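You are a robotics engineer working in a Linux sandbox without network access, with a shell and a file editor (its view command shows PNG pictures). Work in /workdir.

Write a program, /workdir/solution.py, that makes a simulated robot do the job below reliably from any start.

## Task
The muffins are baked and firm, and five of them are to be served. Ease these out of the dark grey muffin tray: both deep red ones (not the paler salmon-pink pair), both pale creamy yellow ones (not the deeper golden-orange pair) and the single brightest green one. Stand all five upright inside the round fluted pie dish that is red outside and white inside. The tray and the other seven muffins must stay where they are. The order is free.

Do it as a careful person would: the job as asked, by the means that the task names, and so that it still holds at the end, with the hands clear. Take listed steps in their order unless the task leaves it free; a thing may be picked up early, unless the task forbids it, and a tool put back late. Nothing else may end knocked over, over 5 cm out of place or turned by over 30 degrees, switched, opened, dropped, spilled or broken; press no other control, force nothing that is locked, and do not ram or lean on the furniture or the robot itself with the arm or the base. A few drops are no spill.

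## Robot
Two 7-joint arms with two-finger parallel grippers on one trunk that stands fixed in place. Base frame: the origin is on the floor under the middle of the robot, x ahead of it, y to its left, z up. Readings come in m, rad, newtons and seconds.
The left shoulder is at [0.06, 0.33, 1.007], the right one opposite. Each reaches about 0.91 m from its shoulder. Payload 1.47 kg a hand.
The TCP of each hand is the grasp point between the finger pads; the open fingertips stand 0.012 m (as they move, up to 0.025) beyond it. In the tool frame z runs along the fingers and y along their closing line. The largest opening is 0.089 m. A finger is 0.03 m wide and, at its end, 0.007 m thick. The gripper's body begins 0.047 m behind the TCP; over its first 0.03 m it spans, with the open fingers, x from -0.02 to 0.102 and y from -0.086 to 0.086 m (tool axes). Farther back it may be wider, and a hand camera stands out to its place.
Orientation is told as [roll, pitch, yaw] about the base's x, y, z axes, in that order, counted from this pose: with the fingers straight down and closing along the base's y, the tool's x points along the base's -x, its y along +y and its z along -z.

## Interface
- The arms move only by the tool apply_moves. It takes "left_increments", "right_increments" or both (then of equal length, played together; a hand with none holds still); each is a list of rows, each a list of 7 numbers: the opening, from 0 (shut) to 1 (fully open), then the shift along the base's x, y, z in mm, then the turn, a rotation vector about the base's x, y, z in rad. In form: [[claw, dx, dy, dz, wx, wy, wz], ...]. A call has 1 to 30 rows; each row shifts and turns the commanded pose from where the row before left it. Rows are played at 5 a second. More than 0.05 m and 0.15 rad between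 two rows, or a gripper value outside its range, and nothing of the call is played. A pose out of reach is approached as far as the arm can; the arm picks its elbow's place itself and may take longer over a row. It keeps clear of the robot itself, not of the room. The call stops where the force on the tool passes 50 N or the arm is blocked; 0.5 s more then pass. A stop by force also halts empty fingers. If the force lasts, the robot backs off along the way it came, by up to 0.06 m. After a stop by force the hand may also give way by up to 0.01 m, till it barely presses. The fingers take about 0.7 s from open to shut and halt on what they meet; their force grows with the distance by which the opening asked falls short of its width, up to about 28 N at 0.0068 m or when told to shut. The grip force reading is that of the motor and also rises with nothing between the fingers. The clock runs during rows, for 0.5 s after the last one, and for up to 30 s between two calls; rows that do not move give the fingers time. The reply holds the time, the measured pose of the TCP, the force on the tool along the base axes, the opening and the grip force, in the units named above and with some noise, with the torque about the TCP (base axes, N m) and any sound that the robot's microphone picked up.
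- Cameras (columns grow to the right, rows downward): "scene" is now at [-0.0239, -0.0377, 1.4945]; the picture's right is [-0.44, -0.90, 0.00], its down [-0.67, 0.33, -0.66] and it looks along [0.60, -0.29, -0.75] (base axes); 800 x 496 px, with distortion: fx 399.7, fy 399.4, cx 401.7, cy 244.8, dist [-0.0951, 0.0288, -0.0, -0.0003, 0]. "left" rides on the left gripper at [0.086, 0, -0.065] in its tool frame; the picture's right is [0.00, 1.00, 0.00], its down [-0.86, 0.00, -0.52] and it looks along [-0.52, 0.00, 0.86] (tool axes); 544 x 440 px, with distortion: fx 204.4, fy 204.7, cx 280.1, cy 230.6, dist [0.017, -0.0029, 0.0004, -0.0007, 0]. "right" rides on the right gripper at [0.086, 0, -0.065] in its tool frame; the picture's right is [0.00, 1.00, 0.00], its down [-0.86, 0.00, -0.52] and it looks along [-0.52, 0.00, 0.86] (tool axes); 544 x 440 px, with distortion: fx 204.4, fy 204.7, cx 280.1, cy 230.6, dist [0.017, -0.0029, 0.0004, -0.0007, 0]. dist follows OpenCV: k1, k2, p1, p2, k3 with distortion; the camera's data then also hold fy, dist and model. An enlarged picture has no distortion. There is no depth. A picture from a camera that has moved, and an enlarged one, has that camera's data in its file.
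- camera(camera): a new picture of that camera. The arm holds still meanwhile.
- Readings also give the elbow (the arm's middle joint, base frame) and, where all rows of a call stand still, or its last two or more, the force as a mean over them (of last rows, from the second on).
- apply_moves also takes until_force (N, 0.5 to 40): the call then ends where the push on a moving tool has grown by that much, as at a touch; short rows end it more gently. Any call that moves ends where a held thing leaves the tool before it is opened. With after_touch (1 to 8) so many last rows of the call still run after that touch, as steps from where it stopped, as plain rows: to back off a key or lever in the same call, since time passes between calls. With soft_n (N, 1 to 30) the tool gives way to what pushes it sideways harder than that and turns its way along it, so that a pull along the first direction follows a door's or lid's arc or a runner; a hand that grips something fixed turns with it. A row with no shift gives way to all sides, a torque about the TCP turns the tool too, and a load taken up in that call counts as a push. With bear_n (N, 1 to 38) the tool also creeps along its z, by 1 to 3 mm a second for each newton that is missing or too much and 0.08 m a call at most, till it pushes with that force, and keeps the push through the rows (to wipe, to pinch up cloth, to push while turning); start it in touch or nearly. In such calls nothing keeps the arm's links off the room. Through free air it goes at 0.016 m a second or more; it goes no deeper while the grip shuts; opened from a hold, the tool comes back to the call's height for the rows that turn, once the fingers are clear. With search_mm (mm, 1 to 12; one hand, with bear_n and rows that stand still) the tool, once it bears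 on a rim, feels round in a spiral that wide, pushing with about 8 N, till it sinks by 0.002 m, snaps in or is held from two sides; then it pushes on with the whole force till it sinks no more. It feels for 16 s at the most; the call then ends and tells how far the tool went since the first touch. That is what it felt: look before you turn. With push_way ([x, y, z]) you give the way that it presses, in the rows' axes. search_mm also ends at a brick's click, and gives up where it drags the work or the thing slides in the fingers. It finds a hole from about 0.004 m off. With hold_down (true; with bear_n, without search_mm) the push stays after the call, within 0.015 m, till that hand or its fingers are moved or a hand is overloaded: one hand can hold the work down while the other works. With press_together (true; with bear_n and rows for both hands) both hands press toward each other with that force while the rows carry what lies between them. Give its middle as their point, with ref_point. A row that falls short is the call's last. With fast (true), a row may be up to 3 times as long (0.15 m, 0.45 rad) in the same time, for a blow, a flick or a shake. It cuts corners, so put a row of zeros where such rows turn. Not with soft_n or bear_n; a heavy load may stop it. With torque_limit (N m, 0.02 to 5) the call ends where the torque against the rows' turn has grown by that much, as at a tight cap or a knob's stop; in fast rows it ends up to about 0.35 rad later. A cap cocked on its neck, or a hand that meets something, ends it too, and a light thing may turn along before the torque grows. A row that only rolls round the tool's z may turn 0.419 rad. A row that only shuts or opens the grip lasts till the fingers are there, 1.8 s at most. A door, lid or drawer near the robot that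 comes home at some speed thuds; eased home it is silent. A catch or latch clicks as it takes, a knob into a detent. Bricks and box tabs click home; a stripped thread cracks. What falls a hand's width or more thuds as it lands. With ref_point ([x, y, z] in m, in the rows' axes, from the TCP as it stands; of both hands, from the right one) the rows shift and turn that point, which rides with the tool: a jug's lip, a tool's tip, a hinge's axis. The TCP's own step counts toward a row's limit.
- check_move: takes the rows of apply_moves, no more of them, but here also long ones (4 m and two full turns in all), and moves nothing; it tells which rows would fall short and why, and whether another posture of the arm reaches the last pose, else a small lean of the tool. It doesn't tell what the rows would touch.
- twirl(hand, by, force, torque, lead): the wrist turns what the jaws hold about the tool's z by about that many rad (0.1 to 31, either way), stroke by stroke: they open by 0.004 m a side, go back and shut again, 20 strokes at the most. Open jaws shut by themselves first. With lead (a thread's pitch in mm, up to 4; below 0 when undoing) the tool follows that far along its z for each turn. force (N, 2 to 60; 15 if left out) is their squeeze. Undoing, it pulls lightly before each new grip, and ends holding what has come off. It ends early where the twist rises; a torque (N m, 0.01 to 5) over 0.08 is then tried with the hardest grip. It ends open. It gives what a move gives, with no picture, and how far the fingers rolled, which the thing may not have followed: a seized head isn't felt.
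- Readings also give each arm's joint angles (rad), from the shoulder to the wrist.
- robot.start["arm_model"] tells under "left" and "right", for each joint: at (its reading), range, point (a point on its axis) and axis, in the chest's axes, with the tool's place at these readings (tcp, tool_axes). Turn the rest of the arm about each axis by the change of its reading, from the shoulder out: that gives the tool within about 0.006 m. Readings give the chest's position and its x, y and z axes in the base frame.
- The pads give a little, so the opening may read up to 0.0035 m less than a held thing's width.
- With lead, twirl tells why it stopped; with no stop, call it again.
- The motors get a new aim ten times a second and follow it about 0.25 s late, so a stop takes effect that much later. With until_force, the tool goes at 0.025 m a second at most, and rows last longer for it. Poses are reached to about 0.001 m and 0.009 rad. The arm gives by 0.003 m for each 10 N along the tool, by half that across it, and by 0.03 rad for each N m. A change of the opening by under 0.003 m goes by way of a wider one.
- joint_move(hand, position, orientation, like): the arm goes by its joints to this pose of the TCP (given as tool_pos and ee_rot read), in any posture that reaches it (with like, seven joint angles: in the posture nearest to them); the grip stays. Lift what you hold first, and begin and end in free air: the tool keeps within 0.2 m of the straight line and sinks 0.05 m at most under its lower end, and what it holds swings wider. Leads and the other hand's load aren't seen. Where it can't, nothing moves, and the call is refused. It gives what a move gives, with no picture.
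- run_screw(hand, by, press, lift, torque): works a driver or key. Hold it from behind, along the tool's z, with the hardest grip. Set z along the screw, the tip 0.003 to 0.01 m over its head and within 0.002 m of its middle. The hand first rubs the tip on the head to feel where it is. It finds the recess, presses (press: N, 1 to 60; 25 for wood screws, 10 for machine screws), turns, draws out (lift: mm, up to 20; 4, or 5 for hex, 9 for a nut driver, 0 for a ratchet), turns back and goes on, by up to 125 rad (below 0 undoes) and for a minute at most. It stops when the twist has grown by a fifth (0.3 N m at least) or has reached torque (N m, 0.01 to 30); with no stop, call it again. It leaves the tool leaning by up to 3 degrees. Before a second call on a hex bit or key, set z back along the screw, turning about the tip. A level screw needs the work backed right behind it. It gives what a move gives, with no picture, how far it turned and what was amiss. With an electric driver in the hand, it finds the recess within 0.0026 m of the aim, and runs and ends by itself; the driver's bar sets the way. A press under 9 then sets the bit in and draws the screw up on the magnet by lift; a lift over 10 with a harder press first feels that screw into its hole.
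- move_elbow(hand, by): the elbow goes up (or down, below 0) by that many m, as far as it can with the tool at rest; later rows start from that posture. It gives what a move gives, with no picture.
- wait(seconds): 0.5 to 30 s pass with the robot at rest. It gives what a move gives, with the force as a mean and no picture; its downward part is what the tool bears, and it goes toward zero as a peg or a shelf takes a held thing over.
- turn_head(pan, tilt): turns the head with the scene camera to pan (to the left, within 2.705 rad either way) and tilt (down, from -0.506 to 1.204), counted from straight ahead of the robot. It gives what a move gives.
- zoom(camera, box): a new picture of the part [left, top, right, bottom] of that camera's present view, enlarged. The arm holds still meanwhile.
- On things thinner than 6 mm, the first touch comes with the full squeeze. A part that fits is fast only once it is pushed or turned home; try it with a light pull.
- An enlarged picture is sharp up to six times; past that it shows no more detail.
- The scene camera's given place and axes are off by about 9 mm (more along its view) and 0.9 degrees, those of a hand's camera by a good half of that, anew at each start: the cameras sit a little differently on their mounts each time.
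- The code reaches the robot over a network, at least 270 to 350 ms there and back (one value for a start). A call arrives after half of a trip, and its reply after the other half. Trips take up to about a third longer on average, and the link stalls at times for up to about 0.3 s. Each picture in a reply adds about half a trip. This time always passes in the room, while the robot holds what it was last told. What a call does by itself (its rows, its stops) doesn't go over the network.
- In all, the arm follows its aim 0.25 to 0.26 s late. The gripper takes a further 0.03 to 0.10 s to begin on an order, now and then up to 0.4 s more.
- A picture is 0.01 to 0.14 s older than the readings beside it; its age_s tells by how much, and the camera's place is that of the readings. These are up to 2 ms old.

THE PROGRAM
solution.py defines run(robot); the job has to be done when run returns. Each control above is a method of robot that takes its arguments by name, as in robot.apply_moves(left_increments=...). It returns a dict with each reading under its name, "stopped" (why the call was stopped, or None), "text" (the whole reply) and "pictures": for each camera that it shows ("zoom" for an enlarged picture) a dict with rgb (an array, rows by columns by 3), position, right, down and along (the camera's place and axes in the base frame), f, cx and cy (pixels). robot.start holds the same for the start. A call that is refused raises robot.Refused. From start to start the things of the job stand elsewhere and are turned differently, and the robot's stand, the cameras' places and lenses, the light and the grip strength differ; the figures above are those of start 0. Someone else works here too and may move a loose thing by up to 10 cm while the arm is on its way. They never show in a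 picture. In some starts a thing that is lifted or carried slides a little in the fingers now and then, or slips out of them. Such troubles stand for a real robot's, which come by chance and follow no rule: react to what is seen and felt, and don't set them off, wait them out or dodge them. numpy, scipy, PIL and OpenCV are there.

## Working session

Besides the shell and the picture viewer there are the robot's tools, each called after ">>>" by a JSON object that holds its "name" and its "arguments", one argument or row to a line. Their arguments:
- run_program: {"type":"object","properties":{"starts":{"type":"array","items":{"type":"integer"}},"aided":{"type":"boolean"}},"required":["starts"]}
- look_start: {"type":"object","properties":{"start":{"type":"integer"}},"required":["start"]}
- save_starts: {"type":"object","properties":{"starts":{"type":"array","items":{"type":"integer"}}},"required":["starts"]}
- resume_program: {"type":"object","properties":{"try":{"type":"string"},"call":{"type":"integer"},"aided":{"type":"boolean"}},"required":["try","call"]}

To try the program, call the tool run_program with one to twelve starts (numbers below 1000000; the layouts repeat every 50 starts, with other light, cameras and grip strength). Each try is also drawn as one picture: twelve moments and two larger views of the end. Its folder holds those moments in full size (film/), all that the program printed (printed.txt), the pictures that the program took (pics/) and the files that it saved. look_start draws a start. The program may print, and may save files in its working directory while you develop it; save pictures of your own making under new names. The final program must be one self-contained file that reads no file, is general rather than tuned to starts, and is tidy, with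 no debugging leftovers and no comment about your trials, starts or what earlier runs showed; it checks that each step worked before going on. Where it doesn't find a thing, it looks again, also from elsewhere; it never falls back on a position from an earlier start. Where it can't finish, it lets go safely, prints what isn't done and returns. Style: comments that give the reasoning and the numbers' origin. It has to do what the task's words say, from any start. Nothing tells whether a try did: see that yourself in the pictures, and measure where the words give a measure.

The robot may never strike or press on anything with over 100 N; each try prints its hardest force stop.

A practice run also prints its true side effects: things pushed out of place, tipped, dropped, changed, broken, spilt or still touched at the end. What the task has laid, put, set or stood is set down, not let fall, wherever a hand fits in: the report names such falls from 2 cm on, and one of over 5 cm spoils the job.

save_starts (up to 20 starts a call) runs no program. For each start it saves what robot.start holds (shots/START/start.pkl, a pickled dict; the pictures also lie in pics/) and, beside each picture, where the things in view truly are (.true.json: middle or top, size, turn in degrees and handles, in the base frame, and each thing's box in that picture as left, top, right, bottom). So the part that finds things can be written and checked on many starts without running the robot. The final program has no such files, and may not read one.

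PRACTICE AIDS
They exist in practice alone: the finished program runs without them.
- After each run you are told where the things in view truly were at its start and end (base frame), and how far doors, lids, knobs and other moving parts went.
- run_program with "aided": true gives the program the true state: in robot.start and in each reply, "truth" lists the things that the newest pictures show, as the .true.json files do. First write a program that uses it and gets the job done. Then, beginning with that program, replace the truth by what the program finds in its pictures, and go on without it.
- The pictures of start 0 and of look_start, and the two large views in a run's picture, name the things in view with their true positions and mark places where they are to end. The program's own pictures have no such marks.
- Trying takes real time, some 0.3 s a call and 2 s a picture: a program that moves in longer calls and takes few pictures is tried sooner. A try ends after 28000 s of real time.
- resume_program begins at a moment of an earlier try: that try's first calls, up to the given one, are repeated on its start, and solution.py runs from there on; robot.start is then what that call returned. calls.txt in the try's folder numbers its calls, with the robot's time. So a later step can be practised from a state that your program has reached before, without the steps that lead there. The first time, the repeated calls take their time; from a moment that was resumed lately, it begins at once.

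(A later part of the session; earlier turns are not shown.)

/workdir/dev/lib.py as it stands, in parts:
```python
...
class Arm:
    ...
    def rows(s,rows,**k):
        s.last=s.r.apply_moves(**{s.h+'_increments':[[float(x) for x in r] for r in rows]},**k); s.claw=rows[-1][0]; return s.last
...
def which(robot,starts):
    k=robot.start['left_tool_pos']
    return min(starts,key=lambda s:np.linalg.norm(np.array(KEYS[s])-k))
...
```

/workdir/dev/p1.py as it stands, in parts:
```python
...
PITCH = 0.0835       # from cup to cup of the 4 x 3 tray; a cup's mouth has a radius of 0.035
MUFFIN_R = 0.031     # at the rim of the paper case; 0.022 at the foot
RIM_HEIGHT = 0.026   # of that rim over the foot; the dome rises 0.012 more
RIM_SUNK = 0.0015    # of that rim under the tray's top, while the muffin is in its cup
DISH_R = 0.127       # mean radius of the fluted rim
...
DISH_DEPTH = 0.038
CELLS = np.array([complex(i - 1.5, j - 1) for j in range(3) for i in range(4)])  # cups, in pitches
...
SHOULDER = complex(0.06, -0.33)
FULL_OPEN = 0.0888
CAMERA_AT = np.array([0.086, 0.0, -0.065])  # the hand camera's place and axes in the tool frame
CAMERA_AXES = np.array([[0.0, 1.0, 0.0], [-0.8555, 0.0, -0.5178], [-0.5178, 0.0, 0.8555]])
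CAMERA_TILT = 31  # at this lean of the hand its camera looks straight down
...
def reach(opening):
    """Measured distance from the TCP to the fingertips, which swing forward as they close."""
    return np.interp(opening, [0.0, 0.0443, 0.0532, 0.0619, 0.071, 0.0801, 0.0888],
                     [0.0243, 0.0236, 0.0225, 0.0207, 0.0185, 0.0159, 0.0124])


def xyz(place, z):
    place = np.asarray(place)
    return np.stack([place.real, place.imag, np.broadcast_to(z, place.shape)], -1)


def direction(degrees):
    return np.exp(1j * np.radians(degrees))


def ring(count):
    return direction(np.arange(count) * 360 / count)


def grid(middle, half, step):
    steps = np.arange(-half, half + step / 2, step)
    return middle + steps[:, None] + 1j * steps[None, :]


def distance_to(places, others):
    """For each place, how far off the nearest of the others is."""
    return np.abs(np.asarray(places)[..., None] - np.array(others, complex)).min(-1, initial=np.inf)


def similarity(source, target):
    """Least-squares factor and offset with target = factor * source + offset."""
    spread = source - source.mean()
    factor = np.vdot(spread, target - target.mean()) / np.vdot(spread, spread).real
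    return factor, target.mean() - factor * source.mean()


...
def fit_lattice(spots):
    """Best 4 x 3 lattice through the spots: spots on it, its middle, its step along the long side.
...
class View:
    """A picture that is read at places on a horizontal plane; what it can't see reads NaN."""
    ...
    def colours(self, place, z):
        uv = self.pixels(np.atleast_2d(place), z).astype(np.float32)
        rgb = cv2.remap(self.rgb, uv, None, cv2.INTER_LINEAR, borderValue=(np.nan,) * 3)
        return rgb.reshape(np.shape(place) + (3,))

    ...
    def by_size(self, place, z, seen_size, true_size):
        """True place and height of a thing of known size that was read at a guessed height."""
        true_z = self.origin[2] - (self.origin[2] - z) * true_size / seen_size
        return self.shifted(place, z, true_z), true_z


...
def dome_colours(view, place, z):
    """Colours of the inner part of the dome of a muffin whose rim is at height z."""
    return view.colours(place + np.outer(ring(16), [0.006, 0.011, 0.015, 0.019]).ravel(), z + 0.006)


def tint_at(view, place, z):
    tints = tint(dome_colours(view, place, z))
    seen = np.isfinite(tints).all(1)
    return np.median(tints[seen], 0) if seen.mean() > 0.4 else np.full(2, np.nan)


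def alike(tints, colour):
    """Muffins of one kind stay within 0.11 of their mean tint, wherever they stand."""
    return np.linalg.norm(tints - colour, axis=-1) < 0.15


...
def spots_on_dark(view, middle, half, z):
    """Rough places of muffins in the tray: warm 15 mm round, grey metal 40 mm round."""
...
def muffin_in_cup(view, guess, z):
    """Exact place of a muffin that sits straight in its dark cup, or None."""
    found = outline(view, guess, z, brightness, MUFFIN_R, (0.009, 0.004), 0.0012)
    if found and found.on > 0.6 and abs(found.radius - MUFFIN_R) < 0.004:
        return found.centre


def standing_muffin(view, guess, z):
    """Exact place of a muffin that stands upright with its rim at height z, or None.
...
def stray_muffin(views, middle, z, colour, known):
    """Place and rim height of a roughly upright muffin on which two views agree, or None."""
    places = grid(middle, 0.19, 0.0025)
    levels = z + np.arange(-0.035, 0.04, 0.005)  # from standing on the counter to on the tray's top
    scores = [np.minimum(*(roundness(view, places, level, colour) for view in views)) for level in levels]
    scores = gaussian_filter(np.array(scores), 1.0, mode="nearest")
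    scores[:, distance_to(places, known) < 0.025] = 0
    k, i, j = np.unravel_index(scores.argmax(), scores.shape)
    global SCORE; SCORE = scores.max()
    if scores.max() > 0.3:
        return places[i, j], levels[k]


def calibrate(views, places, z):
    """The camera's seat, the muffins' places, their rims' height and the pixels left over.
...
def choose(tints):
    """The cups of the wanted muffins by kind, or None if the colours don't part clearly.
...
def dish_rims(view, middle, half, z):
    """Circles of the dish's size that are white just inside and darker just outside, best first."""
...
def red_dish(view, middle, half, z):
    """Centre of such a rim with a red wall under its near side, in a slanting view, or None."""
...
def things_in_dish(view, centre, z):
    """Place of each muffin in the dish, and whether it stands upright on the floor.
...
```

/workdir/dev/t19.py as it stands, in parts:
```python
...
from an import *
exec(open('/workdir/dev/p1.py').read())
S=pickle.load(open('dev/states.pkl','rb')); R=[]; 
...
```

```bash
cd /workdir; python - <<'E'
s=open('dev/p1.py').read()
s=s.replace('''    global SCORE; SCORE = scores.max()
    if scores.max() > 0.3:
''','''    if scores.max() > 0.84:  # a wire rack or a gap between things has edges for up to 0.8 of a round
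''')
open('dev/p1.py','w').write(s)
E
cat > dev/p2.py <<'E'


# ---------------------------------------------------------------------------- the arm

LEAN = 45  # puts the corners of the square fingertips lowest

# place and z are those of the point midway between the fingertips. They point toward
# the heading, lean by so much from straight down, and close across the heading.
Pose = namedtuple("Pose", "place z heading lean opening")


def tool_axes(heading, lean):
    return Rotation.from_euler("ZY", [heading, -lean], degrees=True).as_matrix() @ np.diag([1.0, -1.0, -1.0])


def fingertip(opening, lean):
    """A pose's point in the tool frame: the tips' middle when upright, their low corner at full lean."""
    return np.array([-0.015 * lean / LEAN, 0.0, reach(opening)])


def heading_at(place):
    """Away from the shoulder; near it more to the left, so that the arm need not fold tightly."""
    offset = place - SHOULDER
    return np.degrees(np.angle(offset)) + np.interp(abs(offset), [0.45, 0.62], [50, 0])


class Arm:
    """The right arm and its camera."""

    def __init__(self, robot):
        self.robot = robot
        self.mount = np.zeros(6)
        self._read(robot.start)
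        self.pose = self._measured(FULL_OPEN)

    def _read(self, reply):
        self.tcp = np.array(reply["right_tool_pos"], float)
        self.axes = Rotation.from_euler("xyz", reply["right_ee_rot"]).as_matrix() @ np.diag([-1.0, 1.0, -1.0])
        self.opening = reply["right_opening"]
        self.grip = reply["right_gripper_force"]
        self.stopped = reply.get("stopped")
        self.aim = self.tcp, self.axes

    def _measured(self, opening_asked):
        # The wrist starts at a heading of 180 and has room to turn down from there, not up.
        heading = (np.degrees(np.arctan2(self.axes[0, 1], -self.axes[1, 1])) + 135) % 360 - 135
        lean = np.degrees(np.arcsin(self.axes[2, 0]))
        x, y, z = self.tcp + self.axes @ fingertip(self.opening, lean)
        return Pose(complex(x, y), z, heading, lean, opening_asked)

    def move(self, *waypoints, pace=0.04, rest=0, pressing=False, **options):
        """Go straight through the waypoints and tell whether the last one was reached.

        A waypoint holds the fields of the pose that change, and perhaps its own pace (the
        way per row). `rest` still rows follow. With `pressing` the arm ends under load, so
        the next move goes on from where it was sent and not from where it stands.
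        """
        poses = [self.pose]
        for change in waypoints:
            start = poses[-1]
            goal = start._replace(**{k: v for k, v in change.items() if k != "pace"})
            way = np.hypot(abs(goal.place - start.place), goal.z - start.z)
            turn = np.hypot(goal.heading - start.heading, goal.lean - start.lean)
            count = int(np.ceil(max(way / change.get("pace", pace), turn / 7.5, 1) - 1e-6))
            poses += [Pose(*(a + (b - a) * k / count for a, b in zip(start[:4], goal)), goal.opening)
                      for k in range(1, count + 1)]
        rows, (tcp, axes) = [], self.aim
        for pose in poses[1:] + poses[-1:] * rest:
            new_axes = tool_axes(pose.heading, pose.lean)
            new_tcp = xyz(pose.place, pose.z) - new_axes @ fingertip(pose.opening, pose.lean)
            shift, turn = new_tcp - tcp, Rotation.from_matrix(new_axes @ axes.T).as_rotvec()
            parts = int(max(np.linalg.norm(shift) / 0.049, np.linalg.norm(turn) / 0.149)) + 1  # a row's limits
            rows += [[pose.opening / FULL_OPEN, *(np.append(shift * 1000, turn) / parts).tolist()]] * parts
            tcp, axes = new_tcp, new_axes
        for first in range(0, len(rows), 30):
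            self._read(self.robot.apply_moves(right_increments=rows[first:first + 30], **options))
            if self.stopped:
                break
        arrived = not self.stopped and np.linalg.norm(self.tcp - tcp) < 0.007  # it gives 0.003 m per 10 N
        self.pose = poses[-1] if arrived else self._measured(poses[-1].opening)
        if arrived and pressing:
            self.aim = tcp, axes
        return arrived

    def holding(self):
        """A muffin pushes back with 0.7 to 3 N, empty fingers read under 0.3; a low reading is taken again."""
        if self.grip < 0.5:
            self.move(rest=2)
        return self.grip >= 0.5

    def look(self):
        return View(self.robot.camera(camera="right")["pictures"]["right"], self.mount, self.opening)

    def look_at(self, place, z, heading, lean, distance):
        """Aim the camera at a point. A pose that falls short still gives a true view."""
        x, y, z = xyz(place, z) + tool_axes(heading, lean) @ (
            fingertip(FULL_OPEN, lean) - CAMERA_AT - distance * CAMERA_AXES[2])
        self.move(Pose(complex(x, y), z, heading, lean, FULL_OPEN)._asdict())
        return self.look()
E
cat > dev/p3.py <<'E'


# ---------------------------------------------------------------------------- the job

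WANTED = Counter(red=2, yellow=2, green=1)

WIDE = 0.064         # opening that just clears a muffin
HOLD = 0.047         # opening for the carry: 3 mm a side into the wall, at about 1.5 N
GRIP_HEIGHT = 0.011  # of the fingertips over the muffin's foot; on the tray this clears the other domes
HOVER = 0.043        # of the fingertips over the tray's top: above a muffin that stands on it
CARRY = 0.038        # the same with a muffin in hand: its foot is then 15 mm above the domes
RING = 0.063         # five muffins on this circle are 12 mm apart and 13 mm from the dish's wall

# The pinch, row by row: depth under the tray's top and opening, in mm. The cup is a cone, so
# the fingers must close as they sink; smaller steps than 3 mm would open them first. They end
# at 44 mm, about 2 N: any wider and the muffin may creep out. The tray sinks a little on its
# soft pad, which keeps the push near 4 N. On their way in the fingers press the muffin down;
# easing them off twice lets it spring up between them, for a grip 4 mm deeper.
ENTRY = [(1, 61), (2, 61), (3, 55.5), (3, 55.5), (6, 55.5), (8, 52), (10, 52), (12, 48.5), (13, 48.5)] + [(15, 44)] * 3
RESEAT = [(12, 53)] * 3 + [(14, 49.5), (15, 49.5)] + [(16, 44)] * 3
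PINCH_TURNS = [0, -12, 8, -20, 0]  # each new try at a cup comes from another side
STRAY_TRIES = 3                    # for each kind of muffin


class GiveUp(Exception):
    """The job cannot be carried on."""


class Job:
    def __init__(self, robot):
        self.robot = robot
        self.arm = Arm(robot)
        self.home = self.arm.pose
        self.cups = self.tints = None  # of the twelve muffins, in the order of CELLS
        self.rim_z = self.top = None   # heights of their rims and of the tray's top
        self.colours = {}              # mean tint of each wanted kind
        self.waiting = {}              # kind of the wanted muffin in each cup that still holds one
        self.emptied = set()
        self.dish = self.dish_z = None  # centre and height of its rim
        self.in_dish = []               # (place, kind); no kind unless it is a wanted muffin, upright
        self.tries = Counter()          # by cup, and for strays by kind

    # ------------------------------------------------------------------------ finding things

    def head_views(self, first):
        """Pictures from the head, across the counter, with the arm moved out of the way if need be."""
        if first:
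            yield View(self.robot.start["pictures"]["scene"])
        aside = self.home._replace(place=self.home.place - 0.25j, z=self.home.z + 0.08)
        for pose in (self.arm.pose, self.home, aside):
            self.arm.move(pose._asdict())
            for pan in (-0.6, -1.1, 0.0, 0.6):
                self.robot.turn_head(pan=pan, tilt=0.75)
                yield View(self.robot.camera(camera="scene")["pictures"]["scene"])

    def spot_tray(self, first):
        """The tray's rough middle and height; its pitch gives the scale."""
        def views():
            yield View(self.robot.start["pictures"]["right"], opening=self.arm.opening) if first else self.arm.look()
            yield from self.head_views(first)

        level = self.robot.start["chest position"][2]  # a guess at the height of work on a counter
        for view in views():
            count, middle, step = fit_lattice(spots_on_dark(view, SHOULDER + 0.5, 0.7, level))
            if count >= 7:
                return view.by_size(middle, level, abs(step), PITCH)
        raise GiveUp("the muffin tray was not found")

    def clear_left_hand(self, middle):
        """The right hand works up to 0.25 m left of the tray's middle; the idle left one keeps 0.42 m off."""
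        shift = min(middle.imag + 0.42 - self.robot.start["left_tool_pos"][1], 0.3)
        if shift > 0.01:
            self.robot.apply_moves(left_increments=[[1, 0, shift * 1000 / 10, 0, 0, 0, 0]] * 10)

    def survey(self):
        """Calibrate the hand's camera on the full tray and pick the five muffins."""
        middle, z = self.spot_tray(first=True)
        self.clear_left_hand(middle)
        for attempt in range(4):
            facing = heading_at(middle)
            stands = [(170, 8, 0.27), ((170 + facing) / 2, 20, 0.25), (facing, CAMERA_TILT, 0.29), (facing, LEAN, 0.19)]
            views = [self.arm.look_at(middle, z, heading, lean, distance + 0.01 * attempt)
                     for heading, lean, distance in stands]
            count, found, step = fit_lattice(spots_on_dark(views[2], middle, 0.35, z))
            if count < 7:
                middle, z = self.spot_tray(first=False)
                continue
            middle = found
            mount, places, level, error = calibrate(views, middle + step * CELLS, z)
            if error > 0.5:  # pixels; more means that the tray did not stay put between the views
                continue
            tints = np.nanmedian([[tint_at(view, place, level) for place in places] for view in views], 0)
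            chosen = choose(tints)
            if chosen:
                self.arm.mount, self.cups, self.tints = mount, places, tints
                self.rim_z, self.top = level, level + RIM_SUNK
                self.colours = {kind: tints[cups].mean(0) for kind, cups in chosen.items()}
                self.waiting = {cup: kind for kind, cups in chosen.items() for cup in cups}
                return
        raise GiveUp("the twelve muffins could not be told apart")

    def track_tray(self, view):
        """Bring the cups' places up to date from the muffins in view; their tints tell which is which."""
        fits = (muffin_in_cup(view, spot, self.rim_z) for spot in spots_on_dark(view, self.cups.mean(), 0.3, self.rim_z))
        seen = [(place, tint_at(view, place, self.rim_z)) for place in fits if place]
        pairs = np.array([(self.cups[k], place) for k in range(12) for place, colour in seen
                          if np.linalg.norm(colour - self.tints[k]) < 0.12]).reshape(-1, 2)
        best = np.zeros(len(pairs), bool)
        for a, b in combinations(pairs, 2):
            # Two pairs fix a shift and a turn. A muffin has 4 mm of play in its cup.
            if abs(a[0] - b[0]) > 0.05 and abs(abs(a[0] - b[0]) - abs(a[1] - b[1])) < 0.004:
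                turn = np.exp(1j * np.angle((a[1] - b[1]) / (a[0] - b[0])))
                agree = np.abs((pairs[:, 0] - a[0]) * turn + a[1] - pairs[:, 1]) < 0.005
                best = max(best, agree, key=np.sum)
        unmoved = np.abs(pairs[:, 0] - pairs[:, 1]) < 0.008
        if unmoved.sum() >= max(2, best.sum()):
            best = unmoved
        elif best.sum() < 4:  # too few to believe in a move, since each colour comes twice
            return False
        source, target = pairs[best].T
        turn = np.exp(1j * np.angle(similarity(source, target)[0]))
        self.cups = (self.cups - source.mean()) * turn + target.mean()
        return True

    def look_over_tray(self):
        for shift, distance in [(0, 0.29), (0.06, 0.34), (-0.06j, 0.34), (0.06j, 0.34)]:
            middle = self.cups.mean() + shift
            if self.track_tray(self.arm.look_at(middle, self.top, heading_at(middle), CAMERA_TILT, distance)):
                return
        raise GiveUp("the tray is no longer to be seen")

    def spot_dish(self, first):
        """The dish's rough place; only the head's slanting view shows its red outside."""
        self.look_over_tray()
        for view in self.head_views(first):
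            found = red_dish(view, self.cups.mean(), 0.8, self.top)
            if found:
                self.dish, self.dish_z = found, self.top - 0.012  # its rim is that much lower than the tray's top
                return
        raise GiveUp("the pie dish was not found")

    def kind_of(self, colour):
        return next((kind for kind, mean in self.colours.items() if alike(colour, mean)), None)

    def look_in_dish(self):
        """Measure the dish from above, and see what stands in it."""
        for _ in range(5):
            view = self.arm.look_at(self.dish, self.dish_z, heading_at(self.dish), 35, 0.25)
            rim = next(dish_rims(view, self.dish, 0.2, self.dish_z), None)
            if not rim:
                self.spot_dish(first=False)
                continue
            aimed_at = self.dish
            self.dish, self.dish_z = view.by_size(rim.centre, self.dish_z, rim.radius, DISH_R)
            if abs(self.dish - aimed_at) < 0.035:  # else the fingers may hide a part of it
                z = self.dish_z - DISH_DEPTH + RIM_HEIGHT
                self.in_dish = [(place, self.kind_of(tint_at(view, place, z)) if upright else None)
                                for place, upright in things_in_dish(view, self.dish, z)]
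                return
        raise GiveUp("the pie dish could not be seen from above")

    def missing(self):
        return WANTED - Counter(kind for _, kind in self.in_dish)

    # ------------------------------------------------------------------------ out of the tray

    def junction(self, cup):
        """The flat of the tray between four cups, this one among them, nearest to the tray's middle."""
        step, middle = similarity(CELLS, self.cups)
        corners = [CELLS[cup] + 0.5 * complex(i, j) for i in (-1, 1) for j in (-1, 1)]
        places = [middle + step * cell for cell in corners if abs(cell.real) < 1.2 and abs(cell.imag) < 0.7]
        return min(places, key=lambda place: abs(place - middle) + 0.1 * abs(place - self.dish))

    def hover_over_cup(self, cup, turn):
        """Bring the fingers over a cup. Gives the place to pinch at, or None if its muffin is gone."""
        for _ in range(4):
            # The tray overhangs its pad. With a heading past 50 degrees the push on a corner cup tips it.
            heading = min(heading_at(self.cups[cup]), 50) + turn
            arrived = self.arm.move(Pose(self.cups[cup], self.top + HOVER, heading, LEAN, WIDE)._asdict())
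            view = self.arm.look()
            if not self.track_tray(view):
                self.look_over_tray()
            elif arrived and abs(self.cups[cup] - self.arm.pose.place) < 0.012:
                # One that sits askew has no clean outline; the pinch then aims at the cup itself.
                place = muffin_in_cup(view, self.cups[cup], self.rim_z) or self.cups[cup]
                lit = np.nanmedian(dome_colours(view, place, self.rim_z).max(-1)) > np.nanmedian(view.rgb)
                return place if lit and alike(tint_at(view, place, self.rim_z), self.tints[cup]) else None
        raise GiveUp("the hand could not be brought over the tray")

    def ease_out(self, cup, place):
        """Pinch the muffin and stand it on the tray's top. Gives its place there, or None."""
        arm, top = self.arm, self.top
        arm.move(dict(place=place, z=top + 0.004), pace=0.015, rest=1)
        pinch = [dict(z=top - depth / 1000, opening=opening / 1000) for depth, opening in ENTRY + 2 * RESEAT]
        if not arm.move(*pinch, pressing=True, until_force=15):  # the fingers missed the gap
            arm.move(dict(opening=0.054), dict(z=top + 0.004), dict(z=top + HOVER, opening=WIDE), pace=0.005)
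            return None
        # Its foot hangs 19 mm under the fingertips, so it crosses the tray's top 11 mm up.
        arm.move(dict(z=top, pace=0.0045), dict(z=top + 0.030, pace=0.01),
                 dict(place=self.junction(cup), pace=0.02), dict(z=top + 0.020, pace=0.005))
        arm.move(dict(opening=WIDE))
        view, z = arm.look(), top + RIM_HEIGHT
        found = standing_muffin(view, arm.pose.place, z)
        if found and alike(tint_at(view, found, z), self.tints[cup]):
            return found
        arm.move(dict(z=top + HOVER), pace=0.012)
        return None

    def close_and_lift(self):
        self.arm.move(dict(opening=HOLD), rest=2)
        self.arm.move(dict(z=self.arm.pose.z + 0.008, pace=0.004), dict(z=self.top + CARRY, pace=0.015))
        if self.arm.holding():
            return True
        self.let_go()
        return False

    def fetch_from(self, cup):
        """Take the muffin of this cup in hand, and tell whether that worked."""
        turn = PINCH_TURNS[self.tries[cup]]
        self.tries[cup] += 1
        place = self.hover_over_cup(cup, turn)
        standing = place and self.ease_out(cup, place)
        if place and not standing and self.hover_over_cup(cup, turn):
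            return False  # still in its cup
        del self.waiting[cup]
        self.emptied.add(cup)
        if not standing:
            return False  # astray
        self.arm.move(dict(place=standing, z=self.top + GRIP_HEIGHT), pace=0.006)
        return self.close_and_lift()

    # ------------------------------------------------------------------------ muffins astray

    def find_stray(self, kind):
        """Sweep the way from the tray to the dish; each two neighbouring views give the depth."""
        self.look_over_tray()
        tray = self.cups.mean()
        along = (self.dish - tray) / abs(self.dish - tray)
        known = [self.cups[k] for k in range(12) if k not in self.emptied]
        known += [place for place, served in self.in_dish if served]
        views = []
        for way in np.arange(-0.1, abs(self.dish - tray) + 0.15, 0.1):
            middle = tray + way * along + 0.03 * (self.tries[kind] - 1)  # each search from elsewhere
            views.append(self.arm.look_at(middle, self.top, heading_at(middle), CAMERA_TILT, 0.26))
            if len(views) > 1:
                found = stray_muffin(views[-2:], middle - 0.05 * along, self.rim_z, self.colours[kind], known)
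                if found:
                    return found
        return None

    def roomy_headings(self, place, z):
        """Headings for a grip on a stray muffin, those with the most room for the fingers first."""
        turns = np.arange(-45, 46, 15)
        headings = heading_at(place) + turns
        fingers = place + np.outer(direction(headings), [0.04j, -0.04j])
        neighbours = [other for other, _ in self.in_dish if abs(other - place) > 0.02]
        rooms = [distance_to(fingers, self.dish + (DISH_R - 0.012) * ring(48)),  # the wall, half way up
                 distance_to(fingers, neighbours) - MUFFIN_R]
        if z < self.top:  # beside the tray, whose edge is 0.05 m from the outer cups
            rooms.append(distance_to(fingers, self.cups) - 0.05)
        room = np.minimum(np.min(rooms, (0, 2)), 0.02)
        return headings[np.argsort(0.00001 * np.abs(turns) - room)]

    def fetch_stray(self, kind):
        """Take up a muffin that is neither in its cup nor upright in the dish, and tell whether that worked."""
        arm, attempt = self.arm, self.tries[kind]
        self.tries[kind] += 1
        found = self.find_stray(kind)
        if not found:
            return False
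        place, z = found
        cup = np.abs(self.cups - place).argmin()
        if cup in self.emptied and abs(self.cups[cup] - place) < 0.015 and z < self.top + RIM_HEIGHT / 2:
            self.emptied.remove(cup)  # it has dropped into a cup and must be eased out again
            self.waiting[cup], self.tints[cup] = kind, self.colours[kind]
            return False
        # Leaning by only 30 degrees, the gripper's body stays above the tray even when the tips are on the counter.
        arm.move(Pose(place, self.top + 0.06, self.roomy_headings(place, z)[attempt], 30, 0.075)._asdict())
        place = standing_muffin(arm.look(), place, z)
        if not place:
            return False
        arm.move(dict(place=place), dict(z=z - RIM_HEIGHT + GRIP_HEIGHT - 0.003, pace=0.005), until_force=3)
        if arm.pose.z > z - 0.007:  # a finger met something before it was well under the rim
            arm.move(dict(z=self.top + 0.06))
            return False
        return self.close_and_lift()

    # ------------------------------------------------------------------------ into the dish

    def free_spot(self, heading):
        """The next place in the dish.

        Of the rings of five places that fit what is there, the roomiest is taken, and it is
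        filled from the far side, so that the hand never reaches over a muffin.
        """
        taken = [place for place, _ in self.in_dish]
        best = None
        for turn in range(-36, 36, 2):
            spots = self.dish + RING * direction(heading + turn) * ring(5)[[0, 1, 4, 2, 3]]
            room = np.minimum(distance_to(spots, taken), 2 * MUFFIN_R + 0.012)
            free = room > 2 * MUFFIN_R + 0.004
            score = (free.sum(), room[free].sum() - 0.00003 * abs(turn))
            if free.any() and (best is None or score > best[0]):
                best = score, spots[free][0]
        if best:
            return best[1]
        spots = grid(self.dish, RING, 0.003).ravel()
        spots = spots[np.abs(spots - self.dish) < RING]
        return spots[distance_to(spots, taken).argmax()]

    def lower_onto(self, ground):
        """Lower the muffin till it bears, and tell whether it did so on the ground at this height.

        That comes at GRIP_HEIGHT, give or take 8 mm; on another muffin it comes 30 mm sooner.
        """
        self.arm.move(dict(z=ground - 0.003), pace=0.005, until_force=2)
        return self.arm.pose.z < ground + 2 * GRIP_HEIGHT

    def let_go(self):
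        """Open just enough to clear the dented muffin, and rise straight off it."""
        z = self.arm.pose.z
        self.arm.move(dict(opening=WIDE - 0.002), {}, {}, dict(z=z + 0.03, pace=0.012),
                      dict(z=max(z + 0.03, self.top + HOVER)))

    def put_back(self):
        """Stand the muffin in hand on the middle of the tray."""
        for _ in range(2):
            place = self.junction(np.abs(CELLS).argmin())
            self.arm.move(dict(z=self.top + CARRY), dict(place=place, heading=min(heading_at(place), 50)), pace=0.035)
            self.track_tray(self.arm.look())
        self.lower_onto(self.top)
        self.let_go()

    def set_in_dish(self):
        """Stand the muffin in hand in the dish, or else back on the tray. The next look shows how it went."""
        arm = self.arm
        for _ in range(6):
            heading = heading_at(self.dish)
            spot = self.free_spot(heading)
            arrived = arm.move(dict(z=self.top + CARRY), dict(place=spot, heading=heading), pace=0.035)
            if not arm.holding():
                self.let_go()
                return
            rim = next(dish_rims(arm.look(), self.dish, 0.15, self.dish_z), None)
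            if not rim:
                break
            shift = rim.centre - self.dish
            if abs(shift) > 0.008:  # more than this close view is off by: the dish has been moved
                self.dish += shift
                self.in_dish = [(place + shift, kind) for place, kind in self.in_dish]
            elif arrived and self.lower_onto(self.dish_z - DISH_DEPTH):
                self.let_go()
                return
            else:
                self.in_dish.append((spot, None))
        self.put_back()

    # ------------------------------------------------------------------------ the whole

    def work(self):
        self.survey()
        self.spot_dish(first=True)
        # The outermost muffin goes last: by then the tray is lighter on its side and won't tip under the pinch.
        light_side = CELLS[list(self.waiting)].mean()
        while True:
            self.look_in_dish()
            missing = self.missing()
            astray = [kind for kind in missing - Counter(self.waiting.values()) if self.tries[kind] < STRAY_TRIES]
            cups = [cup for cup, kind in self.waiting.items() if kind in missing and self.tries[cup] < len(PINCH_TURNS)]
            if astray:
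                in_hand = self.fetch_stray(astray[0])
            elif cups:
                in_hand = self.fetch_from(min(cups, key=lambda c: (self.tries[c], (CELLS[c] / light_side).real)))
            else:
                return
            if in_hand:
                self.set_in_dish()

    def withdraw(self):
        if self.arm.pose.opening <= HOLD and self.arm.holding():
            self.put_back()
        self.arm.move(dict(z=self.arm.pose.z + 0.05))


def run(robot):
    job = Job(robot)
    try:
        job.work()
    except (GiveUp, robot.Refused) as reason:
        print("Stopped:", reason)
        job.withdraw()
    for kind, count in job.missing().items():
        print(f"Not done: {count} {kind} muffin(s) not seen upright in the dish.")
    if not job.missing():
        print("Done: all five muffins stand in the dish.")
E
cat dev/p1.py dev/p2.py dev/p3.py > /tmp/s.py; python -m pyflakes /tmp/s.py 2>&1 | head; python -c "import ast;ast.parse(open('/tmp/s.py').read())"; awk 'length>120' /tmp/s.py | wc -l; wc /tmp/s.py
```

```text
python3.13: No module named pyflakes
1
  917  5823 45712 /tmp/s.py
```

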